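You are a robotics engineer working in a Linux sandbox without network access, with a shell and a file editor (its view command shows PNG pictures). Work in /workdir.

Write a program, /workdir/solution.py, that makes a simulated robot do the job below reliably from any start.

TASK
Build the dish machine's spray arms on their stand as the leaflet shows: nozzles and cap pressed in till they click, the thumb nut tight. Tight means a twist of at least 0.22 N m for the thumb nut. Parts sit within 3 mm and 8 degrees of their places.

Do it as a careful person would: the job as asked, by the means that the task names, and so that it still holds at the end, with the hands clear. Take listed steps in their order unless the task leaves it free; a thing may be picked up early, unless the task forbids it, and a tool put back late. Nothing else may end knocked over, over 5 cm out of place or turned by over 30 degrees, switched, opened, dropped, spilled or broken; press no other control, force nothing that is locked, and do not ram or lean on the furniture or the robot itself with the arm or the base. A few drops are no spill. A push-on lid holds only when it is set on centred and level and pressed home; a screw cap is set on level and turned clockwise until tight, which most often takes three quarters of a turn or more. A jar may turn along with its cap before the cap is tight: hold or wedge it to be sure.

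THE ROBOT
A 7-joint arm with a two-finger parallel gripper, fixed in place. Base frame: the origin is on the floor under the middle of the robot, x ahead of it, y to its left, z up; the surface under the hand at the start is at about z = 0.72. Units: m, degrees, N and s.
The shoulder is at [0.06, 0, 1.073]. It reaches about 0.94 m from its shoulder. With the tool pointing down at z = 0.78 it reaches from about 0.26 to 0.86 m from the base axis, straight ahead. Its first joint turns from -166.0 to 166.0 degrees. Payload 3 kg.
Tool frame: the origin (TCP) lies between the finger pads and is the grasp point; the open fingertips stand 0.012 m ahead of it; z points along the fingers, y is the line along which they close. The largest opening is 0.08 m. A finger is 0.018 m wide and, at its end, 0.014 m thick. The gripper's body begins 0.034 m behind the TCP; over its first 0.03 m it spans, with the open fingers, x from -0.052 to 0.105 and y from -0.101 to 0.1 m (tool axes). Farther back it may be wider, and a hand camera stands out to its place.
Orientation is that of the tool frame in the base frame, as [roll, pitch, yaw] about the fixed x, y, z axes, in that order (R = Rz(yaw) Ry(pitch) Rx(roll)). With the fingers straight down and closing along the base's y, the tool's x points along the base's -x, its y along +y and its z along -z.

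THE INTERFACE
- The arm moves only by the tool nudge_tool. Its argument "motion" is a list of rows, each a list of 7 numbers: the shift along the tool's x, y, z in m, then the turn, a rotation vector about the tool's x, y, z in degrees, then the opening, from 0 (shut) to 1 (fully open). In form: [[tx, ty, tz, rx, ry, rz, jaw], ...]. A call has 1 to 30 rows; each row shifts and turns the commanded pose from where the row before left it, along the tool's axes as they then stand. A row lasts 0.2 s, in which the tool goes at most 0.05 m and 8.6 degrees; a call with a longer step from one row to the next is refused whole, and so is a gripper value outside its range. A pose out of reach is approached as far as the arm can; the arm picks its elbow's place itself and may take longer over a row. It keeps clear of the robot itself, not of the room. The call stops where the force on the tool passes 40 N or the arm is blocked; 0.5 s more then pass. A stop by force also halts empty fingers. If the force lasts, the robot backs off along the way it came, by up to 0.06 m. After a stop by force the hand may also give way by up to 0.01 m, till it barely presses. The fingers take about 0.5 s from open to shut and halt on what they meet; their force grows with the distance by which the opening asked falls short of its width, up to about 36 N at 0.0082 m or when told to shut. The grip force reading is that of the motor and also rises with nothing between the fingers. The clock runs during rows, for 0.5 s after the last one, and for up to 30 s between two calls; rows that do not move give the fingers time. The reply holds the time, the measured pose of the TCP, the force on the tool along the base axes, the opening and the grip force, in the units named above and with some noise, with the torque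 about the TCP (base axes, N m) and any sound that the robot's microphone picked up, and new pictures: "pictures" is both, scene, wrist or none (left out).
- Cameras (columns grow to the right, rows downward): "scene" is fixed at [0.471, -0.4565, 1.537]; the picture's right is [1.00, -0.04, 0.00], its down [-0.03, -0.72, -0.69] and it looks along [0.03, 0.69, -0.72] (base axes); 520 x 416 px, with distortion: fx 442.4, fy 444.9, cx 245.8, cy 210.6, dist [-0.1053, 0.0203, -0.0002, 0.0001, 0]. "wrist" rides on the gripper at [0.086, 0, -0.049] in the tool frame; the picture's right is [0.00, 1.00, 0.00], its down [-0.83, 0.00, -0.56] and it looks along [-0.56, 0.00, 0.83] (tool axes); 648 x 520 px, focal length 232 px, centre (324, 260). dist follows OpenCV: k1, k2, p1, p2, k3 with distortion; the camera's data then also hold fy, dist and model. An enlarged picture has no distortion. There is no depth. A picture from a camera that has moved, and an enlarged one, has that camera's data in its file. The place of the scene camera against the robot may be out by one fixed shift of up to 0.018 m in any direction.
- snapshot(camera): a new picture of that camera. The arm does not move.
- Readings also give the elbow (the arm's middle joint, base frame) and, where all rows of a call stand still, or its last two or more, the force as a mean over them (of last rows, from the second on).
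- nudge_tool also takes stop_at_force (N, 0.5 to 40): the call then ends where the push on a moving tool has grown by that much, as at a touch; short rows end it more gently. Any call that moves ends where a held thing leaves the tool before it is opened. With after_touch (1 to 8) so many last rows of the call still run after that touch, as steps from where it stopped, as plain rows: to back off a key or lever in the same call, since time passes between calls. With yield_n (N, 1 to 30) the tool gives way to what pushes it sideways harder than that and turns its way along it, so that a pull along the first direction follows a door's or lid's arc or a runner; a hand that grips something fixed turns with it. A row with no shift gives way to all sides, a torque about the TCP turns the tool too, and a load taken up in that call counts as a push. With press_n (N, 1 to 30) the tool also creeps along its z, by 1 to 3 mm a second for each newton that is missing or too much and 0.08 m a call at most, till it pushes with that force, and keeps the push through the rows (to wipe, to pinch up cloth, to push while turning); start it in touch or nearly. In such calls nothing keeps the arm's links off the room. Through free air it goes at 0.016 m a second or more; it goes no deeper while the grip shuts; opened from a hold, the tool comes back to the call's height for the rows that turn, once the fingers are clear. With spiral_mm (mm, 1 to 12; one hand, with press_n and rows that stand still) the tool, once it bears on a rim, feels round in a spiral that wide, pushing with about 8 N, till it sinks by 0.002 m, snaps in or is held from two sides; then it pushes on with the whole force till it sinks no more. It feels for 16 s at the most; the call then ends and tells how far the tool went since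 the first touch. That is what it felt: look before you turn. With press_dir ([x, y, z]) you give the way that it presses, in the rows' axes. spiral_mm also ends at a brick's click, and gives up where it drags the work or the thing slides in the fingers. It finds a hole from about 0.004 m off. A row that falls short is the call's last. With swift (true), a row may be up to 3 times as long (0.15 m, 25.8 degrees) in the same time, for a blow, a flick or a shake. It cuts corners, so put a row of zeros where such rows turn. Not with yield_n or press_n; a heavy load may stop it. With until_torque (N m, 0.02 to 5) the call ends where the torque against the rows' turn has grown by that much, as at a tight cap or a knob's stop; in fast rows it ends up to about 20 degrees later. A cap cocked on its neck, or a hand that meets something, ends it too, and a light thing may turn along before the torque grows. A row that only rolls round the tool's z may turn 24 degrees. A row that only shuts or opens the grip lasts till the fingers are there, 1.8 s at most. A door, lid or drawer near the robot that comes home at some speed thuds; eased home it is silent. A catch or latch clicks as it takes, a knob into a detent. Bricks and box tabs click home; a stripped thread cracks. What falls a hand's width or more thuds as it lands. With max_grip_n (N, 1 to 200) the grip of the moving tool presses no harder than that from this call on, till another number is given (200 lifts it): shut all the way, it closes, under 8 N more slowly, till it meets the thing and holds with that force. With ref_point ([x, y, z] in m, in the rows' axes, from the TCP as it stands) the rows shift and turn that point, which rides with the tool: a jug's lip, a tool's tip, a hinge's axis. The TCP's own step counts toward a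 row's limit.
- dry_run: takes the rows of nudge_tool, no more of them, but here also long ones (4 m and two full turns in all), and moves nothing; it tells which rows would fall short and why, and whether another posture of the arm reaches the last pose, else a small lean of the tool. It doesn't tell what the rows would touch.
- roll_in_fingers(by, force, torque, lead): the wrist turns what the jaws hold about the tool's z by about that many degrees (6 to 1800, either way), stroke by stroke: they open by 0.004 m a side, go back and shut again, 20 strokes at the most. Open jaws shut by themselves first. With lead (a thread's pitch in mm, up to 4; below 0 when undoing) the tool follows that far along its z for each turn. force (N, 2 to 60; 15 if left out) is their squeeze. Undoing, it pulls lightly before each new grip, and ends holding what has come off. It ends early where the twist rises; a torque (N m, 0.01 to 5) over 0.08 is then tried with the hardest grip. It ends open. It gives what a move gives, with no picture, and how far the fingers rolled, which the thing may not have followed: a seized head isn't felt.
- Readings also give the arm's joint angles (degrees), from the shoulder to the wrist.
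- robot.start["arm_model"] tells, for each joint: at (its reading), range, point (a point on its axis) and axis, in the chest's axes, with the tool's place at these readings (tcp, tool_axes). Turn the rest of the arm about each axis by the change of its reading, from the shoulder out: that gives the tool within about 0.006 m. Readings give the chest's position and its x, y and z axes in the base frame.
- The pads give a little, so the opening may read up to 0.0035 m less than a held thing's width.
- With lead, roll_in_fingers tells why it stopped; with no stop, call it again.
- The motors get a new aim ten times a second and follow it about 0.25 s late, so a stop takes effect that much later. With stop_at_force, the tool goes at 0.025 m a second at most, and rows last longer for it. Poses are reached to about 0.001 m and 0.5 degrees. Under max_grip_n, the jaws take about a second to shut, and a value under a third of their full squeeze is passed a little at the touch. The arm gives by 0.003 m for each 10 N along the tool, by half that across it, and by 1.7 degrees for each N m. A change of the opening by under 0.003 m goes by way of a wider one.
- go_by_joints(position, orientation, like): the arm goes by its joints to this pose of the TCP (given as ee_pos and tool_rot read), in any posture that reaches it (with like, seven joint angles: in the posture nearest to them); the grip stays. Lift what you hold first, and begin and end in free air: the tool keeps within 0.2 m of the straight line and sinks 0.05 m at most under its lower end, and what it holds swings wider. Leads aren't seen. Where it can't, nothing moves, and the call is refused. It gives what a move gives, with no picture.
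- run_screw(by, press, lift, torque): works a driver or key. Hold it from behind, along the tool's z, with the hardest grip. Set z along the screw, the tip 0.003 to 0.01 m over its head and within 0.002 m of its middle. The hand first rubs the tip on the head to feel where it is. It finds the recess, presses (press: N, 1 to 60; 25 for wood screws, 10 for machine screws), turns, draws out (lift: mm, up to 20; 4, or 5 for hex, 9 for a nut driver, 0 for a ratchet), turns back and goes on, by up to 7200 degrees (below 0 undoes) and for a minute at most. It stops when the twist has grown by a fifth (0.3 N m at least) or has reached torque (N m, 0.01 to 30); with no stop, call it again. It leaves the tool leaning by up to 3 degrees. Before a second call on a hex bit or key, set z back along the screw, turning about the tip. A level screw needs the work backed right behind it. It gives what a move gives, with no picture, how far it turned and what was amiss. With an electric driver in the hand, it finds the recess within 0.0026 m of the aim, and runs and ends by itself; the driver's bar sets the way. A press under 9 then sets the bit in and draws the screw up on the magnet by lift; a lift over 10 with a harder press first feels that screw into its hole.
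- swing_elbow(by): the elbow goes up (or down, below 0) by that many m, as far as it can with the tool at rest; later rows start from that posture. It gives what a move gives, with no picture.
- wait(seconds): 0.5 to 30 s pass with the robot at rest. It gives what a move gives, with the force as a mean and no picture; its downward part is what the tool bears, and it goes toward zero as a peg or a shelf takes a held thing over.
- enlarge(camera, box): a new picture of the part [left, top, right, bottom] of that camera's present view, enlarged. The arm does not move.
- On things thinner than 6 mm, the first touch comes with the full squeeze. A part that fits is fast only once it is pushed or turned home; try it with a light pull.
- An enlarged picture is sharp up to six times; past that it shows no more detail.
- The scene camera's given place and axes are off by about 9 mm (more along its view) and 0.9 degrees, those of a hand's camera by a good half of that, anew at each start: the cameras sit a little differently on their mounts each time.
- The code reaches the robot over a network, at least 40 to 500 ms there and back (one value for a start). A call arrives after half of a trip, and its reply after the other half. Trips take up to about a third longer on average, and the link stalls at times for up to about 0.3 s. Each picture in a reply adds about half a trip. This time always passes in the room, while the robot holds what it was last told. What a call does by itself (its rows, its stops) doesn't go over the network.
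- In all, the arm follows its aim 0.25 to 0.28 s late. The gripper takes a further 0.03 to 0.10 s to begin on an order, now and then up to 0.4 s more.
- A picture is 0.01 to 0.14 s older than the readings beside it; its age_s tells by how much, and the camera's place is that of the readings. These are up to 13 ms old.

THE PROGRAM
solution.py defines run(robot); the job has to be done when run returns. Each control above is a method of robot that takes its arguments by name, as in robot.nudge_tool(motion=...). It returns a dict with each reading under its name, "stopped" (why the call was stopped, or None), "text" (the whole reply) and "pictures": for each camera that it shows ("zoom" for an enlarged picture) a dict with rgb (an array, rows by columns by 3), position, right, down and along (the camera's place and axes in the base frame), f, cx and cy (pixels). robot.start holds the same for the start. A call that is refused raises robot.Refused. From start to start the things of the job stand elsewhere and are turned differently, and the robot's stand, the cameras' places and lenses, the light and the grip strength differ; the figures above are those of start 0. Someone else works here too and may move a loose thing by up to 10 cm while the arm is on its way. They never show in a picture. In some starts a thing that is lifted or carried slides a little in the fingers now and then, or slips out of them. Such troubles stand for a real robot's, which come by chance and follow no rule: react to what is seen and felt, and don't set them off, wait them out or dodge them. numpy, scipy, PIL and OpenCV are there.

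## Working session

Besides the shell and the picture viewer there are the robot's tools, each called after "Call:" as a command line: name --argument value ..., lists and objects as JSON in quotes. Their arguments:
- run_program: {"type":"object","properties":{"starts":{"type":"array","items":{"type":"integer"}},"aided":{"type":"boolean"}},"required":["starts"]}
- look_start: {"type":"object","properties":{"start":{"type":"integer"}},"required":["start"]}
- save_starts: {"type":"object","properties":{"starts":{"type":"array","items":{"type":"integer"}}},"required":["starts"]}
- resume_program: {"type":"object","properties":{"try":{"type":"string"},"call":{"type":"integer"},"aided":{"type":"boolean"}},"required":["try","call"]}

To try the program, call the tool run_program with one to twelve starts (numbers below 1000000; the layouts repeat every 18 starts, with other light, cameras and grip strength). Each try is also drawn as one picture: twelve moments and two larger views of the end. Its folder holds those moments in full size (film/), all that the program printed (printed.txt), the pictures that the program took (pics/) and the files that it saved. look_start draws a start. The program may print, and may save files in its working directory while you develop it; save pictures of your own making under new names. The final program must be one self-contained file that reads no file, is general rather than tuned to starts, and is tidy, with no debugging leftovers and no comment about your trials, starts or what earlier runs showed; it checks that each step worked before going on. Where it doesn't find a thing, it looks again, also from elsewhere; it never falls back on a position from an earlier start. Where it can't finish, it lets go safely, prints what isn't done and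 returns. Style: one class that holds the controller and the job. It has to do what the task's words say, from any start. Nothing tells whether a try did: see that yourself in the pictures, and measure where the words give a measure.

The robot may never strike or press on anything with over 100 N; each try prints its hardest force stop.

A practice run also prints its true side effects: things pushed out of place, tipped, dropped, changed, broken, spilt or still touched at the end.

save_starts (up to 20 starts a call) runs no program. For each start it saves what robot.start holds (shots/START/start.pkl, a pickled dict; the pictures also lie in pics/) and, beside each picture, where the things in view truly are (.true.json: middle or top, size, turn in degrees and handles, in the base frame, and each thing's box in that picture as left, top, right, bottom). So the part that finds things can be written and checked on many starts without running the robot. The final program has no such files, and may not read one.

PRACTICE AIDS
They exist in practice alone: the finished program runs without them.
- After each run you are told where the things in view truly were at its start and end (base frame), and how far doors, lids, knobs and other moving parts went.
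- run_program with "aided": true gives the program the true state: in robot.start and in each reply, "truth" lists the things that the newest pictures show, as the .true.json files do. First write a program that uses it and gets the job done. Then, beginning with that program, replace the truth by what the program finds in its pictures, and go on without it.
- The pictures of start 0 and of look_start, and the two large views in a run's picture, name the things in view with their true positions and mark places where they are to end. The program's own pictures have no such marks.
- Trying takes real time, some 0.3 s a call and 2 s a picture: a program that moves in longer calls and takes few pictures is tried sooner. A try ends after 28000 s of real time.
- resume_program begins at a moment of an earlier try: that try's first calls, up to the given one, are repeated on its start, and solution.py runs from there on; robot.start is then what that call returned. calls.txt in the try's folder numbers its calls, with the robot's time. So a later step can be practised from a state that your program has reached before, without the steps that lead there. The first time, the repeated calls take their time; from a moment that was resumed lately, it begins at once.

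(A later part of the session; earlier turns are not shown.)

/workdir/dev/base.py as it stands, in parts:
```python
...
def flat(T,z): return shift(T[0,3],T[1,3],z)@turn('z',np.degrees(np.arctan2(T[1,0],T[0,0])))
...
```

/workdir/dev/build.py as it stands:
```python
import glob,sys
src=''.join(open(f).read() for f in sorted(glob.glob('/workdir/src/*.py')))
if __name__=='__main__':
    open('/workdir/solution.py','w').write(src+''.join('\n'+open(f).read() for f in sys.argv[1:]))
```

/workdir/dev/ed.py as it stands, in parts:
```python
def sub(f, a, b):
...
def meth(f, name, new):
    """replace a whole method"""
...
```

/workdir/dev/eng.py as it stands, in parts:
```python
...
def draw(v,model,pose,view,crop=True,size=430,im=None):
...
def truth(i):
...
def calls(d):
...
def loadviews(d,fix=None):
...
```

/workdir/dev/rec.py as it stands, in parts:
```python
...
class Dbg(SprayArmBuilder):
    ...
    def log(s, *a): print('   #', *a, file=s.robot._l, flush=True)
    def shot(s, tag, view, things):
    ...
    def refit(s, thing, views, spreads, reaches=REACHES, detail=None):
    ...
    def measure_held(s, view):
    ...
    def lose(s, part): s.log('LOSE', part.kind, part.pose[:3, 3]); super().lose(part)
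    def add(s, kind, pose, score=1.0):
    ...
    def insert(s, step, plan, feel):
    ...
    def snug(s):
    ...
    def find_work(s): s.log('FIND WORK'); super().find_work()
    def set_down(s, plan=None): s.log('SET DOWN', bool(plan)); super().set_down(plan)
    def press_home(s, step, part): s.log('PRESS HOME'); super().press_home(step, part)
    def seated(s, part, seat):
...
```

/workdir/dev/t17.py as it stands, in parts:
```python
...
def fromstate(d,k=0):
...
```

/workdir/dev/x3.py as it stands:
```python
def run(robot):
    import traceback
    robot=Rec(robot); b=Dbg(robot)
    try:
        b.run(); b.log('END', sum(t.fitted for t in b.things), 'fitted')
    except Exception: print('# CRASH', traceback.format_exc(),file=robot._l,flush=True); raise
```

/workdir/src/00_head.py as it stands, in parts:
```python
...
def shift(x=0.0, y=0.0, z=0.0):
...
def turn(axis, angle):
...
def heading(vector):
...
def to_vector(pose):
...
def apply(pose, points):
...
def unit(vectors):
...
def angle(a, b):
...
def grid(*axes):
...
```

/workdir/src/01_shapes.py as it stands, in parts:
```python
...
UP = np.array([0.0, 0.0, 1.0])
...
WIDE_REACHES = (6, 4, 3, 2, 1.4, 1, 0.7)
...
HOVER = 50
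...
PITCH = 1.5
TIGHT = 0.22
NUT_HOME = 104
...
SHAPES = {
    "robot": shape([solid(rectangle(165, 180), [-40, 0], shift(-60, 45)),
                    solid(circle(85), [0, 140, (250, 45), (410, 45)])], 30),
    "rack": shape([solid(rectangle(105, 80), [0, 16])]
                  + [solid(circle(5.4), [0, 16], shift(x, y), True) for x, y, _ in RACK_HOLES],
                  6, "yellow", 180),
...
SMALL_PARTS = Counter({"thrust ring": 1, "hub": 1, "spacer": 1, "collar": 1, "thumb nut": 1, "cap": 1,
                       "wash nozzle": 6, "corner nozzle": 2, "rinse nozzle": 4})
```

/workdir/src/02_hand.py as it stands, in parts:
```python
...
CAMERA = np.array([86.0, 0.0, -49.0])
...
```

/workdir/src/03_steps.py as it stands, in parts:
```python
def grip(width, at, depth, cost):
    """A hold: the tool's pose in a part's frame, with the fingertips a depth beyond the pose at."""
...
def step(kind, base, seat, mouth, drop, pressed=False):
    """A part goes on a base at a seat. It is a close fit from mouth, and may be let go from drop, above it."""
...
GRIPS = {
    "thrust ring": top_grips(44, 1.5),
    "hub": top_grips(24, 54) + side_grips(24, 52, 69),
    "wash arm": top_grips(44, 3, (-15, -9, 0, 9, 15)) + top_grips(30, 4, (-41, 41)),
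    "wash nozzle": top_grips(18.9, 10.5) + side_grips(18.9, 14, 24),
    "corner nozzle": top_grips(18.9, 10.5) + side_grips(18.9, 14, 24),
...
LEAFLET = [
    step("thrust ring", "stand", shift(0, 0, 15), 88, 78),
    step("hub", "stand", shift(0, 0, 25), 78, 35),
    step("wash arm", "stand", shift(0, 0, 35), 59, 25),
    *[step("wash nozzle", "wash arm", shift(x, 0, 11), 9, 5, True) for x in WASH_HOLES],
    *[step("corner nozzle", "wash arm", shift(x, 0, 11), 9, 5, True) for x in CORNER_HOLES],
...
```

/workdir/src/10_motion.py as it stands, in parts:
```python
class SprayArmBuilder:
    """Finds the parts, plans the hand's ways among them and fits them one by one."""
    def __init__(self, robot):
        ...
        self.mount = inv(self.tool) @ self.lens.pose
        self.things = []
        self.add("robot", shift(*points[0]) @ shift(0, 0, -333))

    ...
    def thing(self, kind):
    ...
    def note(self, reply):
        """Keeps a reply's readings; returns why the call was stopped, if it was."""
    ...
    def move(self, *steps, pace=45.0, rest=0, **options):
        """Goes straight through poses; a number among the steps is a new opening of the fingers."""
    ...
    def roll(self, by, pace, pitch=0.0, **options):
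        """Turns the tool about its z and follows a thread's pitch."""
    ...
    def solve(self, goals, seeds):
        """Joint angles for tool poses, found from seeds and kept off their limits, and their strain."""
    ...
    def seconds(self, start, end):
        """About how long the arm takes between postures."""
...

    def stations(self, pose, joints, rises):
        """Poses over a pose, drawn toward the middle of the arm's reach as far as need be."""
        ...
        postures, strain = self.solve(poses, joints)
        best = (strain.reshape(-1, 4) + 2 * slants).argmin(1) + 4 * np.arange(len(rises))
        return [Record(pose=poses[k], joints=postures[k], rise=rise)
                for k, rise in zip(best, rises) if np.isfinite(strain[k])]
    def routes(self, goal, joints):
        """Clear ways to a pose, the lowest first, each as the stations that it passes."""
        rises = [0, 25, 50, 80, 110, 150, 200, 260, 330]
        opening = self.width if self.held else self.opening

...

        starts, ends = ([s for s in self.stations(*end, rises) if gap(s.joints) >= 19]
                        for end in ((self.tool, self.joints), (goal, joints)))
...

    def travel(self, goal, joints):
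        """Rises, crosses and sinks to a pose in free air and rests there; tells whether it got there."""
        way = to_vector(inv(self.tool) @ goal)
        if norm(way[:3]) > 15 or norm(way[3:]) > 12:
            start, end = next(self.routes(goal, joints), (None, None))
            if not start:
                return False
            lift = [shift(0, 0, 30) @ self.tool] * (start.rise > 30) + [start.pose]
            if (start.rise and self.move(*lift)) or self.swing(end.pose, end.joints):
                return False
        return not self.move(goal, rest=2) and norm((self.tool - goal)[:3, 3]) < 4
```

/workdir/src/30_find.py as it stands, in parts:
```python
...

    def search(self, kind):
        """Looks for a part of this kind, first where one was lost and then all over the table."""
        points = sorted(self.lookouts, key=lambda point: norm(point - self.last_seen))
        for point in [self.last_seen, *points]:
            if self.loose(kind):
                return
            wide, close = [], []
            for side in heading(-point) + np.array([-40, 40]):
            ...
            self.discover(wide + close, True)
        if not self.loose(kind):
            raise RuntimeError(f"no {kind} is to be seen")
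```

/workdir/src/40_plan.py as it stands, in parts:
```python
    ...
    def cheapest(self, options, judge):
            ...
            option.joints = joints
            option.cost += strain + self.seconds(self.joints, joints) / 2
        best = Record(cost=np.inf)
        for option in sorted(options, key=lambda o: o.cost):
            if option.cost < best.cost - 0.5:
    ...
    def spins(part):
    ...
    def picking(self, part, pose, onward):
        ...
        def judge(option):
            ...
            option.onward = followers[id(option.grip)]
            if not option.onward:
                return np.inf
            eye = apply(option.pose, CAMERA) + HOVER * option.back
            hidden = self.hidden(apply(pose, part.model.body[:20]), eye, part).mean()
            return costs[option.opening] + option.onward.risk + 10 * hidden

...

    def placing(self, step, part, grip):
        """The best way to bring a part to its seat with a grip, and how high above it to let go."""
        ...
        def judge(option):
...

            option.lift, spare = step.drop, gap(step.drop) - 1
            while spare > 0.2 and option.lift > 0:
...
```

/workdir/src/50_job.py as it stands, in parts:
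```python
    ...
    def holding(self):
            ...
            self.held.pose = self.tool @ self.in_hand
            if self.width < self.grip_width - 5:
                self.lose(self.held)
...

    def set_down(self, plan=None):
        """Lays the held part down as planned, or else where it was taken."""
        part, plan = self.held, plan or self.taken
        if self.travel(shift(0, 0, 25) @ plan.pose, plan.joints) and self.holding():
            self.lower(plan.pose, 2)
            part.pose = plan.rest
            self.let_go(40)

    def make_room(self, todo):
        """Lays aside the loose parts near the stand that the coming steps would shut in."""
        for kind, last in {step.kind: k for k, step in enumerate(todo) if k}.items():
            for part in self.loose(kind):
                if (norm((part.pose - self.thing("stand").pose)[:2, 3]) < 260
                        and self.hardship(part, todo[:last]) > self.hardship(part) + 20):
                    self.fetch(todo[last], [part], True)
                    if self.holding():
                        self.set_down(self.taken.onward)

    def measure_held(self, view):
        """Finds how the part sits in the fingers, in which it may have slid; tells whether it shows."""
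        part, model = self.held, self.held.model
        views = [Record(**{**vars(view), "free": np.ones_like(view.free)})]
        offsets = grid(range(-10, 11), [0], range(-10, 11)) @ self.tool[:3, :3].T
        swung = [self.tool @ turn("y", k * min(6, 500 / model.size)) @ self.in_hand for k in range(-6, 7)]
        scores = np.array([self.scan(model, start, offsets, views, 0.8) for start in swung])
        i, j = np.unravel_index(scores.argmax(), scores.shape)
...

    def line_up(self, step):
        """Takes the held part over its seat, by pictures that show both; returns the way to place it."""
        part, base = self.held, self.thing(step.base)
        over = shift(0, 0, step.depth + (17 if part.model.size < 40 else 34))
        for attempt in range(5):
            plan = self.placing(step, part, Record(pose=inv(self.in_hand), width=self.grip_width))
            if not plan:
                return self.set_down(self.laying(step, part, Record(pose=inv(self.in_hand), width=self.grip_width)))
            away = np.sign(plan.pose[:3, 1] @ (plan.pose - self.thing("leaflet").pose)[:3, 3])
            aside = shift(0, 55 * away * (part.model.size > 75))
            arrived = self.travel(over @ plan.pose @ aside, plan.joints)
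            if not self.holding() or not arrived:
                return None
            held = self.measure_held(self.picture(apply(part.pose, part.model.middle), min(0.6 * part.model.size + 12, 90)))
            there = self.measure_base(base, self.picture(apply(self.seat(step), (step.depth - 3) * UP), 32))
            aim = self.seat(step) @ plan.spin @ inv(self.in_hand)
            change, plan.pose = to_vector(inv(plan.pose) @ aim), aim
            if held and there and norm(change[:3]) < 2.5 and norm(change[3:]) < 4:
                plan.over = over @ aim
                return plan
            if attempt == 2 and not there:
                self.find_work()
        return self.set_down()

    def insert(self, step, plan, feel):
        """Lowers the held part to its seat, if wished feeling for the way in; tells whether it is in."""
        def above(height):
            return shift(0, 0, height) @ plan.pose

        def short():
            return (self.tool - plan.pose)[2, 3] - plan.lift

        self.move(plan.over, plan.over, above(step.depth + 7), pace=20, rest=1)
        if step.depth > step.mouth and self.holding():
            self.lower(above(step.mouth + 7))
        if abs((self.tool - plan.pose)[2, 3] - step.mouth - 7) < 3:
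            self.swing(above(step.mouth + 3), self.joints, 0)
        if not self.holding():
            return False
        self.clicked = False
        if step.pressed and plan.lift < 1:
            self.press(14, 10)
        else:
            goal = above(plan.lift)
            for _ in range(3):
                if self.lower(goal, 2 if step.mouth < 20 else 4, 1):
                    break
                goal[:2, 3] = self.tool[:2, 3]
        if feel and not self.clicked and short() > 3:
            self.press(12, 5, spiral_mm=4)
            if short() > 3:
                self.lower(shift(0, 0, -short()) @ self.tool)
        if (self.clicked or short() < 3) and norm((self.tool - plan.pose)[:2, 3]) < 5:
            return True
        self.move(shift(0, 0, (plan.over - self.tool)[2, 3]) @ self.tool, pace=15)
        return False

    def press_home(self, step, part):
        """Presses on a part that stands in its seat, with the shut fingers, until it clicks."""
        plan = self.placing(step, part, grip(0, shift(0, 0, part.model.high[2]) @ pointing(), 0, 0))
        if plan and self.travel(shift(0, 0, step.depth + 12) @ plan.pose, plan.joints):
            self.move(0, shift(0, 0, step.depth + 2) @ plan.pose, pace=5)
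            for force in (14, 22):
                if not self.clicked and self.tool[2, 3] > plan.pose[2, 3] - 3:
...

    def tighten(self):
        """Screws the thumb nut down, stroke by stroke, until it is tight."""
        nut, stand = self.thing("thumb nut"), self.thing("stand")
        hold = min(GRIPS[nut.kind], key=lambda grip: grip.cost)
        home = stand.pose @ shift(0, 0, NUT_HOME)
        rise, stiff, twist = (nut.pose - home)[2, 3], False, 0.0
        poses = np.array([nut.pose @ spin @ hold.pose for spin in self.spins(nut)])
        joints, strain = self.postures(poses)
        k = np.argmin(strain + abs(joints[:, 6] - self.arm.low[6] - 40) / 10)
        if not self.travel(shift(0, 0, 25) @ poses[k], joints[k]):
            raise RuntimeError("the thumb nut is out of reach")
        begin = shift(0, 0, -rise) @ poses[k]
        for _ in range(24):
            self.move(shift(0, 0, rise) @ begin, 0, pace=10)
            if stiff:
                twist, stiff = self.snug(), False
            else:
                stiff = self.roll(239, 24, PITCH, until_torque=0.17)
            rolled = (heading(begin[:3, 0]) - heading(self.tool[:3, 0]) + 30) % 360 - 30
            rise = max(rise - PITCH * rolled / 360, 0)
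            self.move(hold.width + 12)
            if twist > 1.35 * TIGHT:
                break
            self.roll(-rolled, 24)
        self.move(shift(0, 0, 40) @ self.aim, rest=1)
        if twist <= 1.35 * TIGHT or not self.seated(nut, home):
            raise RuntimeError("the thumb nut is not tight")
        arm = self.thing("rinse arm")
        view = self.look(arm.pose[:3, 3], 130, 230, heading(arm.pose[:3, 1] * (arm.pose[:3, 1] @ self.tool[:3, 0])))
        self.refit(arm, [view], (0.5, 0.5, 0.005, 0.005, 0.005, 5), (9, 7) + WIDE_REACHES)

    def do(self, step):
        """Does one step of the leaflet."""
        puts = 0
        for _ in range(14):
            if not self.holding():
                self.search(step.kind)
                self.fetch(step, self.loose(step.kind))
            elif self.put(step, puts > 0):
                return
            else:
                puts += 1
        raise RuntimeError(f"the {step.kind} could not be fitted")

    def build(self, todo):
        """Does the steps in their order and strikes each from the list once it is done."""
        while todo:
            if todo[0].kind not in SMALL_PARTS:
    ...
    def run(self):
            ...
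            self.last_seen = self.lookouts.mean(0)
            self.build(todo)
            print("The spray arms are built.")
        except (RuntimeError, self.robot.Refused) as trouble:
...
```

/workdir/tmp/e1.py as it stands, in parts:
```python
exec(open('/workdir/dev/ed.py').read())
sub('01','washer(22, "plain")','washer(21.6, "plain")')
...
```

```bash
cd /workdir && grep -E "snug|tighten" runs/019_start47/trace.txt | grep -v "None\|travel" | awk '/# snug/{next} {match($0,/Mz[-0-9.]*/); m=substr($0,RSTART+2,RLENGTH-2); match($0,/ w[0-9.]+/); w=substr($0,RSTART+2,RLENGTH-2); match($0,/[-0-9.]+ ?\] F/); y=substr($0,RSTART,RLENGTH-3); if (w<40) printf "%s%s/%s/%s ", ($0~/snug/?"":"|"), m, w, y}'; echo; grep -h "# insert" runs/019*/trace.txt | grep -v nozzle | tr -s ' ' | sort | cut -c11-90 | sed 's/OK False//' | paste - - | head -40; for d in runs/019*; do echo $d $(grep -c "lower<insert.*STOPPED" $d/trace.txt) $(grep -c "lower<fetch.*STOPPED" $d/trace.txt) $(grep -c "press<insert" $d/trace.txt) $(grep -c "HEARD:snap" $d/trace.txt) $(grep -o "HEARD:[a-z ]*" $d/trace.txt | sort | uniq -c); done
```

```text
|-0.02/35.4/14.9 |0.05/35.4/135.6 |0.00/35.4/15.  |0.06/35.4/135.7 |0.00/35.6/15.  |0.00/35.6/135.6 |0.00/35.9/14.8 |0.02/35.9/135.6 |-0.02/35.6/14.7 |-0.06/35.6/135.4 |-0.04/35.4/14.8 |-0.02/35.4/135.4 |0.00/35.7/14.7 |0.07/35.3/135.4 |0.03/35.4/14.7 |-0.04/35.4/135.5 |0.03/35.2/14.6 |0.06/34.9/135.5 |0.06/35.0/14.7 |0.03/34.5/-32.8 |-0.05/35.7/14.7 0.19/35.7/11.4 0.22/35.7/7.3 0.20/35.7/3.4 0.24/35.7/-0.6 0.21/35.6/-4.8 0.10/35.4/-9.  0.05/34.9/-13.  -0.08/34.6/-17.5 |-0.05/34.8/14.7 |-0.13/34.5/7.8 |0.02/35.5/15.1 -0.09/34.5/11.3 0.26/34.4/7.9 0.35/34.4/3.8 0.31/34.4/-0.1 0.35/34.4/-4.1 0.40/34.4/-7.9 0.38/34.5/-12.2 0.37/34.5/-16. 0.43/34.5/-20.2 0.55/34.5/-23.7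 |// 
cap OK True [ 0.3 -0. -0.2] [-4.5 -5.2 14.6]	cap OK True [-0. 0. -0.1] [-3.9 -3.2 13.3]
cap OK True [-0.1 -0.3 0.1] [-3.9 1.1 12. ]	cap OK True [-0.3 0.3 -0.3] [-5.5 -3.6 15.4]
cap OK True [-0.3 0.4 -0.3] [-3.9 -1.1 14.9]	cap OK True [-0.5 0.4 -0.4] [-5.2 -4.8 14.8]
collar  [ 0. -0.3 0.2] [-0.3 -0.6 -1.1]	collar  [ 0.1 -0.1 1. ] [-0.1 0.6 -0.9]
collar  [ 0.4 -0.1 0.8] [ 0.5 -3. -0.8]	collar  [-0.1 -0.6 0.8] [-3.9 -1.3 0.2]
collar  [-0.3 -0.2 -0.5] [ 0.6 -0.1 -0.3]	collar  [-0.4 -0.5 0.9] [-0.6 -0.4 -1.2]
collar  [0. 0.2 0.2] [ 0.7 0.3 -0.3]	hub  [ 0.1 -0.5 10.7] [ 2.5 1.3 -0.6]
hub  [ 0.7 -0.4 8.8] [ 4.8 -2.9 0.1]	hub  [-0. -0.3 8.8] [-0.3 -0.2 -0.5]
hub  [-0.1 0.1 9. ] [ 0. -0.3 -0.5]	hub  [-0.5 -0.6 11.2] [-2.3 1.5 -0.7]
hub  [-0.5 0.1 9.6] [ 1.3 3.2 -0.3]	hub  [0. 0.1 8.9] [-1.9 2.6 0.5]
hub  [0.1 0.3 8.9] [ 0.9 -0.3 -0.1]	rinse arm  [ 0. -0.2 2.1] [ 0.6 0.8 -1.8]
rinse arm  [ 0.1 -0.1 2.6] [ 0.7 0.1 -2.4]	rinse arm  [ 0.5 -0.2 1.4] [-0.9 0.3 -2.4]
rinse arm  [ 0.6 -0.7 2.9] [ 0.2 0.1 -2.4]	rinse arm  [-0.3 -0.2 1.8] [-0.2 -0.6 -2.5]
rinse arm  [-0.3 -0.3 2.1] [-0.2 1.2 -2.4]	rinse arm  [-0.4 0. 2. ] [ 0.3 -0.3 -1.6]
rinse arm  [0.2 0.6 3.4] [-0.2 -0.1 -2.3]	spacer  [ 0. -0.1 22.1] [-2.3 -1.2 -0.2]
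spacer  [ 0.1 0.2 23. ] [ 0.1 -0.1 -0.7]	spacer  [ 0.1 0.5 22. ] [-1.4 -0.8 0. ]
spacer  [ 1.3 0.5 22.8] [0.3 0.5 0.5]	spacer  [-0. -0.1 20. ] [ 0.3 0.7 -0.4]
spacer  [-0.3 0.7 17.3] [ 0.2 -0.9 0.1]	spacer  [-0.3 1.2 21.9] [-0.4 -0.2 0.6]
spacer  [-0.6 0.5 22.4] [-0.3 0.4 -0.4]	thrust ring FAILED False [ -0.1 0.4 149.2] [-0.3 0.3 0.1]
thrust ring  [ 0. -0.1 72.6] [-0.7 0.8 0.4]	thrust ring  [ 0.3 0.1 71.5] [ 0. 0.2 -1. ]
thrust ring  [ 0.4 -0.6 70.9] [ 1.2 -0.5 -0.2]	thrust ring  [-0. 0.1 72. ] [-0.6 -1.3 -0.5]
thrust ring  [-0.3 -0.6 70.7] [0. 0.7 0.6]	thrust ring  [-0.3 0. 71.5] [ 0.4 -0.5 -0.2]
thrust ring  [-0.3 0.3 70.4] [0.7 0.3 0.7]	thrust ring  [-1.4 -0.4 68.3] [ 0. 1.4 -0.5]
thumb nut  [ 0.1 -0.1 0.6] [ 0.1 -0.5 0.7]	thumb nut  [-0.2 0.1 0.7] [-0.3 -0.6 -0.4]
thumb nut  [-0.5 0.2 0.9] [-0.7 0. -0.2]	thumb nut  [-1.1 -0.5 1.2] [-1.8 1.4 2.4]
thumb nut  [-1.2 -0.1 1. ] [-0.3 0.7 0.9]	thumb nut  [0.6 0. 0.5] [-1.5 1.3 -0.1]
wash arm  [ 0. -0.4 0.5] [ 0.2 0.1 -2. ]	wash arm  [ 0.3 -0.7 0.8] [-0.5 0. -3.5]
wash arm  [ 0.3 -0.8 0.3] [ 0.6 0. -3.9]	wash arm  [ 0.9 -0.2 0.4] [-0.2 0.2 0.1]
wash arm  [-0.4 -0.3 0. ] [ 0.2 -0.6 -2.4]	wash arm  [-0.4 0.3 0.9] [ 0.3 0.4 -2.8]
wash arm  [-0.6 -0.4 0.6] [ 0.1 0.3 -2.2]	wash arm  [-0.6 -1.1 0.3] [-0.2 -0.2 -4.4]
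runs/019_start36 2 0 11 13 13 HEARD:snap
runs/019_start42 0 0 13 13 13 HEARD:snap
runs/019_start45 1 0 12 13 13 HEARD:snap
runs/019_start47 0 0 12 13 13 HEARD:snap
runs/019_start48 0 0 7 8 8 HEARD:snap
runs/019_start50 1 0 10 13 13 HEARD:snap
runs/019_start51 7 0 13 13 13 HEARD:snap
runs/019_start52 2 0 8 8 8 HEARD:snap
```

```bash
cd /workdir && cat > tmp/e2.py <<'E'
exec(open('/workdir/dev/ed.py').read())
sub('10','''        best = (strain.reshape(-1, 4) + 2 * slants).argmin(1) + 4 * np.arange(len(rises))
''','''        strain[8:][np.logical_or.accumulate(np.isinf(strain[8:]).reshape(-1, 4)).ravel()] = np.inf
        best = (strain.reshape(-1, 4) + 2 * slants).argmin(1) + 4 * np.arange(len(rises))
''')
meth('10','stations','''
    def stations(self, pose, joints):
        """Poses on a way up from a pose, drawn toward the middle of the arm's reach as far as need be."""
        outward = (pose[:3, 3] - self.arm.points[0]) * (1, 1, 0)
        aside = unit(outward) * np.sign(480 - norm(outward))
        rises, slants = [0, 25, 50, 80, 110, 150, 200, 260, 330], np.array([0, 0.3, 0.6, 1.0])
        poses = [shift(*aside * slant * max(rise - 30, 0) + (0, 0, rise)) @ pose
                 for rise, slant in grid(rises, slants)]
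        postures, strain = self.solve(poses, joints)
        costs = strain.reshape(len(rises), -1) + 2 * slants
        costs[2:][np.logical_or.accumulate(np.isinf(costs[2:]))] = np.inf
        best = costs.argmin(1) + len(slants) * np.arange(len(rises))
        return [Record(pose=poses[k], joints=postures[k], rise=rise)
                for k, rise in zip(best, rises) if np.isfinite(costs.flat[k])]
''')
sub('10','''        rises = [0, 25, 50, 80, 110, 150, 200, 260, 330]
        opening''','''        opening''')
sub('10','self.stations(*end, rises)','self.stations(*end)')
meth('10','travel','''
    def travel(self, goal, joints):
        """Rises, crosses and sinks to a pose in free air and rests there; tells whether it got there."""
        way, sink = to_vector(inv(self.tool) @ goal), []
        if norm(way[:3]) > 15 or norm(way[3:]) > 12:
            start, end = next(self.routes(goal, joints), (None, None))
            if not start:
                return False
            lift = [shift(0, 0, 30) @ self.tool] * (start.rise > 30) + [start.pose]
            sink = [shift(0, 0, height) @ goal for height in (30, 10) if height < end.rise]
            if (start.rise and self.move(*lift)) or self.swing(end.pose, end.joints):
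                return False
        return not self.move(*sink, goal, rest=2) and norm((self.tool - goal)[:3, 3]) < 7
''')
sub('10','''        self.things = []
''','''        self.things, self.mishaps = [], []
''')
sub('40','''            option.cost += strain + self.seconds(self.joints, joints) / 2
''','''            option.cost += strain + self.seconds(self.joints, joints) / 2
            option.cost += sum(max(25 - norm(to_vector(inv(bad) @ option.pose)), 0) for bad in self.mishaps)
''')
sub('30','''    def search(self, kind):
        """Looks for a part of this kind, first where one was lost and then all over the table."""''','''    def search(self, kind, count=1):
        """Looks for so many parts of a kind, first where one was lost and then all over the table."""''')
sub('30','''            if self.loose(kind):
                return
''','''            if len(self.loose(kind)) >= count:
                return
''')
sub('30','''        if not self.loose(kind):
            raise RuntimeError(f"no {kind} is to be seen")
''','')
meth('50','fetch','''
    def approach(self, step, parts, aside):
        """Takes the hand over one of the parts and measures it; returns the plan for taking it."""
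        plan = self.plan(step, parts, aside)
        part = plan.part if plan else parts[0]
        for _ in range(3):
            if not plan:
                return self.lose(part)
            hover = shift(*HOVER * plan.back) @ plan.pose
            self.opening = max(self.opening, plan.opening)
            if not self.travel(hover, plan.joints):
                return self.mishaps.append(plan.pose)
            view = self.picture(apply(part.pose, part.model.middle), min(0.7 * part.model.size + 10, 110))
            plan = self.examine(part, view) and self.plan(step, [part], aside)
            if plan and norm(to_vector(inv(hover) @ shift(*HOVER * plan.back) @ plan.pose)) < 12:
                return plan
        return None

    def fetch(self, step, parts, aside=False):
        """Tries to take one of the parts for a step, or so as to lay it aside."""
        plan = self.approach(step, parts, aside)
        if not plan:
            return
        self.opening, self.taken = plan.opening, plan
        self.move(*(shift(*height * plan.back) @ plan.pose for height in (HOVER, 36, 28)))
        if self.lower(plan.pose):
            self.move(0)
        if self.opening or abs(self.width + 0.7 - plan.grip.width) > 3:
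            self.mishaps.append(plan.pose)
            self.let_go(40)
            return
        self.held, self.in_hand = plan.part, inv(self.tool) @ plan.pose @ inv(plan.grip.pose)
        self.in_hand[1, 3] -= apply(self.in_hand, plan.part.model.middle)[1]
        self.move(shift(0, 0, 25) @ self.aim, pace=9)
''')
meth('50','set_down','''
    def set_down(self, plan=None):
        """Lays the held part down as planned, or else where it was taken."""
        for way in filter(None, (plan, self.taken)):
            if self.holding() and self.travel(shift(0, 0, 25) @ way.pose, way.joints) and self.holding():
                self.lower(way.pose, 2)
                self.held.pose = way.rest
                self.let_go(40)
''')
meth('50','make_room','''
    def make_room(self, todo):
        """Lays aside the loose parts near the stand that the coming steps would shut in."""
        for kind, last in {step.kind: k for k, step in enumerate(todo) if k}.items():
            count = sum(step.kind == kind for step in todo)
            for _ in range(count + 3):
                self.search(kind, count)
                cramped = [part for part in self.loose(kind)
                           if norm((part.pose - self.thing("stand").pose)[:2, 3]) < 260
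                           and self.hardship(part, todo[:last]) > self.hardship(part) + 20]
                if not cramped:
                    break
                self.fetch(todo[last], cramped, True)
                self.set_down(self.taken.onward)
                if self.holding():
                    raise RuntimeError(f"the {kind} could not be laid aside")
''')
s=open('src/50_job.py').read().replace('self.grip_width','self.taken.grip.width'); open('src/50_job.py','w').write(s)
meth('50','line_up','''
    def line_up(self, step):
        """Takes the held part over its seat, by pictures that show both; returns the way to place it."""
        part, base = self.held, self.thing(step.base)
        over = shift(0, 0, step.depth + (17 if part.model.size < 40 else 34))
        for attempt in range(6):
            hold = Record(pose=inv(self.in_hand), width=self.taken.grip.width)
            plan = self.placing(step, part, hold) or self.placing(step, part, hold, 1.5)
            if not plan:
                return self.set_down(self.laying(step, part, hold))
            away = np.sign(plan.pose[:3, 1] @ (plan.pose - self.thing("leaflet").pose)[:3, 3])
            arrived = self.travel(over @ plan.pose @ shift(0, 55 * away * (part.model.size > 75)), plan.joints)
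            if not self.holding():
                return None
            if not arrived:
                self.mishaps.append(plan.pose)
                continue
            radius = min(0.6 * part.model.size + 12, 90)
            held = self.measure_held(self.picture(apply(part.pose, part.model.middle), radius))
            there = self.measure_base(base, self.picture(apply(self.seat(step), (step.depth - 3) * UP), 32))
            aim = self.seat(step) @ plan.spin @ inv(self.in_hand)
            change, plan.pose = to_vector(inv(plan.pose) @ aim), aim
            if held and there and norm(change[:3]) < 2.5 and norm(change[3:]) < 4:
                plan.over = over @ aim
                return plan
            if attempt == 2 and not there:
                self.find_work()
        return self.set_down()
''')
sub('40','def placing(self, step, part, grip):','def placing(self, step, part, grip, slack=0.0):')
sub('40','option.lift, spare = step.drop, gap(step.drop) - 1','option.lift, spare = step.drop + slack, gap(step.drop + slack) - 1')
meth('50','insert','''
    def insert(self, step, plan, feel):
        """Lowers the held part to its seat, if wished feeling for the way in; tells whether it is in."""
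        def above(rise):
            return shift(0, 0, rise) @ plan.pose

        def height():
            return (self.tool - plan.pose)[2, 3]

        def entered():
            return self.clicked or height() < min(plan.lift + 3, step.mouth - 2.5)

        threaded = step.depth > step.mouth
        self.move(plan.over, plan.over, above(step.depth + 7), pace=20, rest=1)
        if threaded and self.holding():
            self.lower(above(step.mouth + 7))
        if abs(height() - step.mouth - 7) < 3:
            self.swing(above(step.mouth + 3), self.joints, 0)
        if not self.holding():
            return False
        self.clicked = False
        if step.pressed:
            self.press(14 if plan.lift < 1 else 9, 10)
        else:
            goal = above(plan.lift)
            for _ in range(3):
                if self.lower(goal, 2 if step.mouth < 20 else 4, 1):
                    break
                goal[:2, 3] = self.tool[:2, 3]
        if (feel or threaded) and not entered():
            self.press(12, 5, spiral_mm=4)
            if not entered():
                self.lower(shift(0, 0, plan.lift - height()) @ self.tool)
        if entered() and norm((self.tool - plan.pose)[:2, 3]) < 5:
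            return True
        self.mishaps.append(plan.pose)
        self.move(shift(0, 0, (plan.over - self.tool)[2, 3]) @ self.tool, pace=15)
        return False
''')
meth('50','tighten','''
    def tighten(self):
        """Screws the thumb nut down, stroke by stroke, until it is tight."""
        nut, stand = self.thing("thumb nut"), self.thing("stand")
        hold = min(GRIPS[nut.kind], key=lambda grip: grip.cost)
        home = stand.pose @ shift(0, 0, NUT_HOME)
        rise, stiff, twists = (nut.pose - home)[2, 3], False, [0.0]
        poses = np.array([nut.pose @ spin @ hold.pose for spin in self.spins(nut)])
        joints, strain = self.postures(poses)
        k = np.argmin(strain + abs(joints[:, 6] - self.arm.low[6] - 40) / 10)
        if not self.travel(shift(0, 0, 25) @ poses[k], joints[k]):
            raise RuntimeError("the thumb nut is out of reach")
        begin = shift(0, 0, -rise) @ poses[k]
        for _ in range(26):
            self.move(shift(0, 0, rise) @ begin, 0, pace=10)
            if stiff:
                twists.append(self.snug())
            stiff = not stiff and self.roll(239, 24, PITCH, until_torque=0.17)
            rolled = (heading(begin[:3, 0]) - heading(self.tool[:3, 0]) + 30) % 360 - 30
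            rise = max(rise - PITCH * rolled / 360, 0)
            self.move(hold.width + 12)
            if twists[-1] > 1.7 * TIGHT or np.sum(np.greater(twists, TIGHT)) == 3:
                break
            flats = nut.model.period * round(rolled / nut.model.period) if stiff else rolled
            begin = begin @ turn("z", rolled - flats)
            self.roll(-flats, 24)
        self.move(shift(0, 0, 40) @ self.aim, rest=1)
        if max(twists) < 1.35 * TIGHT or not self.seated(nut, home):
            raise RuntimeError("the thumb nut is not tight")
        arm = self.thing("rinse arm")
        across = arm.pose[:3, 1] * (arm.pose[:3, 1] @ self.tool[:3, 0])
        view = self.look(arm.pose[:3, 3], 130, 230, heading(across))
        self.refit(arm, [view], (0.5, 0.5, 0.005, 0.005, 0.005, 5), (9, 7) + WIDE_REACHES)
''')
meth('50','do','''
    def do(self, step):
        """Does one step of the leaflet."""
        self.mishaps, puts = [], 0
        for _ in range(18):
            if not self.holding():
                self.search(step.kind)
                if not self.loose(step.kind):
                    raise RuntimeError(f"no {step.kind} is to be seen")
                self.fetch(step, self.loose(step.kind))
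            elif self.put(step, puts > 0):
                return
            else:
                puts += 1
        raise RuntimeError(f"the {step.kind} could not be fitted")
''')
sub('50','''            self.build(todo)
''','''            for kind, count in SMALL_PARTS.items():
                self.search(kind, count)
            self.build(todo)
''')
E
python3 tmp/e2.py; python3 dev/build.py dev/rec.py dev/x3.py && python3 -c "import solution"; python3 - <<'E'
__name__='x'; exec(open('/workdir/dev/t17.py').read())
b=fromstate('019_start48',13); C=[c for c in calls('019_start48') if not isinstance(c[2],str)]
for n in (318,320,324):
    b.note(next(C[i][2] for i in range(n,0,-1) if 'ee_pos' in C[i][2])); b.opening=52
    p=b.plan(LEAFLET[13],b.loose('collar')); hover=shift(*HOVER*p.back)@p.pose
    print(p.cost,p.joints,[(s.rise,s.pose[:3,3].round(),round(s.joints[3]),round(b.clearance(s.joints,52,20))) for s in b.stations(hover,p.joints)])
    a,e=next(b.routes(hover,p.joints)); print(a.rise,e.rise)
E
```

```text
4.278725523130084 [ 33.94  18.52  -0.08 170.9    0.04   0.58  -0.19] []Traceback (most recent call last):
  File "<stdin>", line 7, in <module>
StopIteration
```

```bash
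cd /workdir && python3 - <<'E'
exec(open('/workdir/dev/ed.py').read())
sub('40','''            if not option.onward:
                return np.inf
''','''            hover = shift(*HOVER * option.back) @ option.pose
            if not option.onward or sum(s.rise < 120 for s in self.stations(hover, option.joints)) < 5:
                return np.inf
''')
sub('40','''            eye = apply(option.pose, CAMERA) + HOVER * option.back
            hidden = self.hidden(apply(pose, part.model.body[:20]), eye, part).mean()
''','''            hidden = self.hidden(apply(pose, part.model.body[:20]), apply(hover, CAMERA), part).mean()
''')
sub('dev/x3.py',"b.log('END', sum(t.fitted for t in b.things), 'fitted')","b.log('END', sum(t.fitted for t in b.things), 'fitted')")
E
python3 - <<'E'
__name__='x'; exec(open('/workdir/dev/t17.py').read())
b=fromstate('019_start48',13); C=[c for c in calls('019_start48') if not isinstance(c[2],str)]
for n in (318,320,324):
    b.note(next(C[i][2] for i in range(n,0,-1) if 'ee_pos' in C[i][2])); b.opening=52
    p=b.plan(LEAFLET[13],b.loose('collar')); hover=shift(*HOVER*p.back)@p.pose
    print(p.cost,p.joints,[(s.rise,round(s.joints[3]),round(b.clearance(s.joints,52,20))) for s in b.stations(hover,p.joints)])
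    a,e=next(b.routes(hover,p.joints)); print(a.rise,e.rise)
# reach map for a nozzle on an empty table
b=fromstate('019_start48',3); n=b.loose('wash nozzle')[0]; b.things=[t for t in b.things if t.fitted or t is n or t.kind in('robot','stand')]
for r in (200,220,240,260,880,920,950,980,1010):
    n.pose=shift(*b.arm.points[0][:2],720)@turn('z',30)@shift(r); t=time.time(); p=b.picking(n,n.pose,lambda g:Record(risk=0))
    print(r,p and (round(p.cost),round(angle(-p.pose[:3,2],UP))),'%.1fs'%(time.time()-t))
E
python3 dev/t17.py 019_start47 019_start50
```

```text
5.793937848317282 [ 28.47  17.92   4.65 165.28  11.84  16.62   2.2 ] [(0, 168, 20), (25, 169, 19), (50, 170, 11), (80, 170, 12), (110, 169, 15), (150, 167, 20), (200, 163, 20), (260, 157, 20), (330, 148, 20)]
0 0
6.398937848317282 [ 28.47  17.92   4.65 165.28  11.84  16.62   2.2 ] [(0, 168, 20), (25, 169, 19), (50, 170, 11), (80, 170, 12), (110, 169, 15), (150, 167, 20), (200, 163, 20), (260, 157, 20), (330, 148, 20)]
019_start47 28s wasm c14 r0 x-15 t30/30 l0 | rinm c3 r0 x0 t18/0 l2
019_start50 34s wasm c13 r0 x-15 t30/30 l0 | wase c25 r0 x-1 t25/25 l-1 | wase c30 r1 x-3 t25/65 l4 | core c28 r1 x1 t50/40 l4 | core c32 r0 x0 t25/45 l-1 | core c26 r1 x1 t50/40 l4 | rinm c1 r0 x0 t5/0 l2Traceback (most recent call last):
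  File "<stdin>", line 7, in <module>
StopIteration
```

```bash
cd /workdir && python3 - <<'E'
exec(open('/workdir/dev/ed.py').read())
sub('10','''        costs = strain.reshape(len(rises), -1) + 2 * slants
        costs[2:][np.logical_or.accumulate(np.isinf(costs[2:]))] = np.inf
        best = costs.argmin(1) + len(slants) * np.arange(len(rises))
        return [Record(pose=poses[k], joints=postures[k], rise=rise)
                for k, rise in zip(best, rises) if np.isfinite(costs.flat[k])]
''','''        strain = strain.reshape(len(rises), -1)
        cut_off = np.logical_or.accumulate(np.isinf(strain))
        best = (strain + 2 * slants + 100 * cut_off).argmin(1) + len(slants) * np.arange(len(rises))
        return [Record(pose=poses[k], joints=postures[k], rise=rise, cut_off=cut_off.flat[k])
                for k, rise in zip(best, rises) if np.isfinite(strain.flat[k])]
''')
meth('10','routes','''
    def route(self, goal, joints, margin):
        """The two stations of the lowest way to a pose that keeps a margin from everything."""
        opening = self.width if self.held else self.opening

        def clear(postures):
            return self.clearance(postures, opening, margin) >= margin

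        starts, ends = ([s for s in self.stations(*end) if clear(s.joints)]
                        for end in ((self.tool, self.joints), (goal, joints)))
        pairs = [(a, b) for a in starts for b in ends]
        for a, b in sorted(pairs, key=lambda pair: sum(s.rise + 40 * (s.rise > 0) + 700 * s.cut_off for s in pair)):
            count = int(abs(a.joints - b.joints)[:6].max() / 3 + abs(a.joints - b.joints)[6] / 12) + 3
            way = np.linspace(a.joints, b.joints, count)
            if clear(way[1::4]) and clear(way):
                return a, b
        return None
''')
sub('10','''            start, end = next(self.routes(goal, joints), (None, None))
''','''            start, end = self.route(goal, joints, 18) or self.route(goal, joints, 9) or (None, None)
''')
sub('40','''            if not option.onward or sum(s.rise < 120 for s in self.stations(hover, option.joints)) < 5:
''','''            if not option.onward or all(s.cut_off or s.rise < 100 for s in self.stations(hover, option.joints)):
''')
E
python3 - <<'E'
__name__='x'; exec(open('/workdir/dev/t17.py').read())
b=fromstate('019_start48',13); C=[c for c in calls('019_start48') if not isinstance(c[2],str)]
for n in (318,320,324):
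    b.note(next(C[i][2] for i in range(n,0,-1) if 'ee_pos' in C[i][2])); b.opening=52
    p=b.plan(LEAFLET[13],b.loose('collar')); hover=shift(*HOVER*p.back)@p.pose
    a,e=b.route(hover,p.joints,18); print(a.rise,e.rise)
# reach map for a nozzle on an empty table
b=fromstate('019_start48',3); n=b.loose('wash nozzle')[0]; b.things=[t for t in b.things if t.fitted or t is n or t.kind in('robot','stand')]
for r in (200,220,240,260,880,920,950,980,1010):
    n.pose=shift(*b.arm.points[0][:2],720)@turn('z',30)@shift(r); t=time.time(); p=b.picking(n,n.pose,lambda g:Record(risk=0))
    print(r,p and (round(p.cost),round(angle(-p.pose[:3,2],UP))),'%.1fs'%(time.time()-t))
for i in range(18):
    s=shot(i); sh=(np.array(s['arm_model']['point'][0])+s['chest position'])[:2]*1000
    R=sorted((round(norm(t.c[:2]-sh)),t.kind) for t in truth(i) if t.kind in GRIPS); print(i,sh.round(),R[0],R[-1],end=' | ')
print(b.arm.points[0], (np.array(shot(12)['arm_model']['point'][0])+shot(12)['chest position']))
E
```

```text
0 0
110 0
110 0
200 (9, 30) 1.0s
220 (9, 30) 1.4s
240 (7, 20) 1.1s
260 (7, 20) 1.4s
880 (22, 45) 0.3s
920 None 0.4s
950 None 0.4s
980 None 0.4s
1010 None 0.3s
0 [60.  0.] (369, 'wash arm') (827, 'wash nozzle') | 1 [60.  0.] (379, 'wash nozzle') (737, 'wash nozzle') | 2 [60.  0.] (328, 'wash nozzle') (762, 'rinse arm') | 3 [60. -0.] (347, 'corner nozzle') (819, 'thrust ring') | 4 [60.  0.] (395, 'wash arm') (791, 'spacer') | 5 [60.  0.] (318, 'wash nozzle') (770, 'cap') | 6 [60.  0.] (269, 'wash nozzle') (771, 'thumb nut') | 7 [60.  0.] (270, 'wash nozzle') (732, 'wash nozzle') | 8 [60.  0.] (242, 'wash arm') (642, 'wash nozzle') | 9 [60.  0.] (289, 'wash arm') (734, 'wash nozzle') | 10 [60.  0.] (251, 'wash arm') (630, 'wash nozzle') | 11 [60.  0.] (397, 'wash nozzle') (864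, 'wash nozzle') | 12 [60.  0.] (247, 'collar') (655, 'wash nozzle') | 13 [60.  0.] (191, 'wash nozzle') (721, 'wash nozzle') | 14 [60.  0.] (398, 'wash nozzle') (821, 'wash nozzle') | 15 [60.  0.] (279, 'wash nozzle') (765, 'cap') | 16 [60. -0.] (330, 'wash nozzle') (842, 'cap') | 17 [60.  0.] (310, 'wash nozzle') (757, 'corner nozzle') | [  59.8    0.1 1072.9] [0.06 0.   1.07]
```

```bash
cd /workdir && python3 dev/build.py dev/rec.py dev/x3.py && python3 -c "import solution"
```

```text
(no output)
```

Call:
run_program --starts '[37,38,39,40,41,43,44,46,49,53,48,52]'

```text
start 37: the simulator could not run this start; take another

start 38: the simulator could not run this start; take another

start 39: the simulator could not run this start; take another

start 40: the simulator could not run this start; take another

start 41: the simulator could not run this start; take another

start 43: the simulator could not run this start; take another

start 44: the simulator could not run this start; take another

start 46: the simulator could not run this start; take another

start 49: the simulator could not run this start; take another

start 53: the simulator could not run this start; take another

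start 48: the simulator could not run this start; take another

start 52: the simulator could not run this start; take another
```

```bash
cd /workdir; ls runs | tail -14 | tr '\n' ' '; ls runs/020* 2>/dev/null | head; df -h /workdir /tmp | tail -2; free -m | head -2; ps aux --sort=-%mem | head -5 | cut -c1-150
```

```text
019_start51 019_start52 020_start37 020_start38 020_start39 020_start40 020_start41 020_start43 020_start44 020_start46 020_start48 020_start49 020_start52 020_start53 runs/020_start37:
calls.pkl
pics
printed.txt
solution.py
state00.pkl
trace.txt

runs/020_start38:
calls.pkl
/dev/vda        252G  4.8G   77G   6% /
/dev/vda        252G  4.8G   77G   6% /
               total        used        free      shared  buff/cache   available
Mem:            3984         360        3525          13         320        3623
USER       PID %CPU %MEM    VSZ   RSS TTY      STAT START   TIME COMMAND
root         1  0.6  0.3  65884 13396 ?        S<Ll 12:50   1:42 /process_api --firecracker-init --addr 0.0.0.0:2024 --max-ws-buffer-size 32768 --bloc
agent    14670  0.0  0.1   7112  4240 ?        R    17:19   0:00 ps aux --sort=-%mem
agent      445  0.0  0.0   6192  3420 ?        Ss   12:50   0:00 bash /dev/fd/3
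```

```bash
cd /workdir && for d in runs/020*; do echo $d $(stat -c %y $d/solution.py | cut -c12-19) $(stat -c %y $d/trace.txt | cut -c12-19) $(grep -E '^[0-9]+ ' $d/trace.txt | tail -1 | cut -c1-60) "|" $(tail -1 $d/trace.txt | cut -c1-50) $(head -c 200 $d/printed.txt); done
```

```text
runs/020_start37 15:58:33 17:19:30 30 65/8 None enlar look<survey | # plan thrust ring 8.2s cost 16.2 grip 0.0 risk
runs/020_start38 15:57:59 15:59:32 30 55/8 None enlar look<survey | # refit survey rinse arm 0.68 at [206.9 748.3 7
runs/020_start39 15:57:26 15:58:15 30 38/6 None enlar look<survey | # refit survey rinse arm 0.76 at [ 54.2 727.1 7
runs/020_start40 15:57:25 15:59:31 60 89/12 None enlar look<survey | # refit survey rinse arm 0.59 at [176.5 623.3 7
runs/020_start41 15:57:24 17:18:27 33 180/43 None enlar approach<fetch | # plan thrust ring 53.9s cost 14.5 grip 0.0 ris
runs/020_start43 15:57:24 15:59:42 39 137/22 None snaps look<seek | 39 137/22 None snaps look<seek
runs/020_start44 15:58:30 17:18:01 30 71/9 None enlar look<survey | # refit survey rinse arm 0.73 at [445.1 424.8 7
runs/020_start46 15:58:30 16:00:22 30 68/8 None enlar look<survey | # refit survey rinse arm 0.69 at [474.7 445.7 7
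runs/020_start48 15:57:54 17:19:07 30 57/9 None enlar look<survey | # plan thrust ring 9.8s cost 15.6 grip 0.0 risk
runs/020_start49 15:58:01 17:19:12 30 56/9 None enlar look<survey | # plan thrust ring 6.6s cost 15.2 grip 0.0 risk
runs/020_start52 15:58:28 16:00:11 30 67/8 None enlar look<survey | # refit survey rinse arm 0.77 at [ 81.8 679.6 7
runs/020_start53 15:57:59 15:59:33 30 54/8 None enlar look<survey | # refit survey rinse arm 0.74 at [566.7 470. 7
```

```bash
cd /workdir && (dmesg 2>/dev/null | grep -i -E "oom|killed" | tail -3); cat > dev/replay.py <<'E'
# replays a try's survey offline from its recorded replies
exec(open('/workdir/dev/eng.py').read())
import resource
def rss(): return resource.getrusage(resource.RUSAGE_SELF).ru_maxrss//1024
class Replay:
    class Refused(Exception): pass
    def __init__(s,d): s._f=open(f'/workdir/runs/{d}/calls.pkl','rb'); s.start=pickle.load(s._f)[2]
    def __getattr__(s,name):
        def call(**k):
            n,_,r=pickle.load(s._f); assert n==name,(n,name)
            if isinstance(r,str): raise s.Refused(r)
            return r
        return call
if __name__=='__main__':
    print('import',rss()); b=SprayArmBuilder(Replay(sys.argv[1]))
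    for name in ('seek','calibrate','refit','discover','novelties'):
        def wrap(f,name=name):
            def g(*a,**k):
                r0=rss(); r=f(*a,**k)
                if rss()>r0+8: print(name,r0,rss())
                return r
            return g
        setattr(b,name,wrap(getattr(b,name)))
    t=time.process_time(); b.survey(); print(rss(),len(b.things),time.process_time()-t)
E
python3 dev/replay.py 020_start37; grep -E "^[0-9]+ |#" runs/020_start43/trace.txt | cut -c1-90 | awk 'NR>22'
```

```text
import 94
seek 134 167
seek 218 251
seek 251 271
calibrate 290 306
seek 306 330
novelties 330 355
discover 330 396
396 25 53.899737277
   # add rack 1.00 [576.5  92.  728. ] tilt 0
22 26/2 27.4 go_by travel<look p[ 540.5 127.6 1046.6] r[-179.9 0.1 135. ] F[ 0.2 -0.3 -0.2
23 27/2 28.9 nudge travel<look p[ 540.7 127.6 1046.5] r[-179.9 0.1 135. ] F[0.1 0.4 0.1] M
24 28/2 None enlar look<survey
25 33/4 33.7 go_by travel<look p[ 311.3 335.5 1084.6] r[-180. 0. -149.9] F[-0.2 0. -0.1] M
26 34/4 35.1 nudge travel<look p[ 311.5 335.4 1084.6] r[ 179.9 -0.1 -150.1] F[ 0.4 -0.3 1.
27 34/4 None snaps look<seek
28 42/7 40.6 go_by travel<look p[ 488.2 55. 1084.4] r[179.8 0. 119.9] F[-0.4 -0.5 0. ] Mz0
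29 43/7 42.0 nudge travel<look p[ 488.2 55.5 1084.4] r[179.8 0. 120.1] F[ 0.4 -0.6 -0.4] M
30 45/7 None snaps look<seek
31 57/11 48.9 go_by travel<look p[ 413.3 -322.7 1084.2] r[-180. 0. 45.1] F[ 0.2 -0.1 -0.1]
32 58/11 50.4 nudge travel<look p[ 413.5 -322.4 1084.3] r[-180. -0.1 45.1] F[0.1 0.8 0.4] 
33 58/11 None snaps look<seek
34 88/16 62.0 go_by travel<look p[ 55.3 488.3 1084.5] r[179.9 -0.1 -29.9] F[-0.5 0.4 -0.6]
35 89/16 63.4 nudge travel<look p[ 55.4 487.8 1084.5] r[179.8 -0.1 -30. ] F[-0.3 0.7 -0.4]
36 90/16 None snaps look<seek
37 135/22 77.9 go_by travel<look p[ 64.3 -519.8 1084.6] r[-179.8 0. -0.1] F[ 0. -0.7 -0.4]
38 136/22 79.3 nudge travel<look p[ 64.4 -519.8 1084.6] r[-179.8 0. 0. ] F[-0.4 1.5 0.6] M
39 137/22 None snaps look<seek
```

```bash
cd /workdir && cat > tmp/a.py <<'E'
exec(open('/workdir/dev/eng.py').read())
b,V,C=loadviews('020_start43'); W=[v for v in V if v.f<300][1:]
rack=b.add('rack',b.find_board('rack',W[:4])[1]); print(b.calibrate(V[1:14],rack),to_vector(b.camera_fix))
for v in V: v.pose=v.given@b.camera_fix
ims=[]
for kind in ('leaflet','stand'):
    s,p=b.find_long(kind,W[:4]); print(kind,s,p[:3,3],heading(p[:3,0]),b.coverage(SHAPES[kind],p,W[:4]))
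    if kind=='leaflet':
        for i,v in enumerate(W[:4]): cv2.imwrite('tmp/a%d.png'%i,draw(b,SHAPES[kind],p,v,False,560))
print([t for t in truth(43) if t.kind=='stand'])
E
python3 tmp/a.py; python3 dev/mont.py 2 1 tmp/a0.png tmp/a1.png tmp/a2.png tmp/a3.png; grep -h "refit survey leaflet" runs/0[12]*/trace.txt | awk '{print $5}' | sort | tr '\n' ' '
```

```text
True [ 0.23  1.42 -0.03  0.11 -0.06 -0.03]
leaflet 0.4973005429356021 [494.29 575.14 719.98] -45.05305881760349 1.0
stand 0.40524254078708616 [400.87 344.77 719.79] -44.365468054485255 1.0
[namespace(kind='stand', c=array([402., 345., 785.]), yaw=-45.0, tilt=0)]
0.60 0.66 0.67 0.69 0.69 0.69 0.70 0.70 0.71 0.71 0.71 0.71 0.71 0.71 0.71 0.72 0.72 0.72 0.73 0.73 0.73 0.74 0.74 0.74 0.75 0.75 0.75 0.75 0.77 0.80 
```

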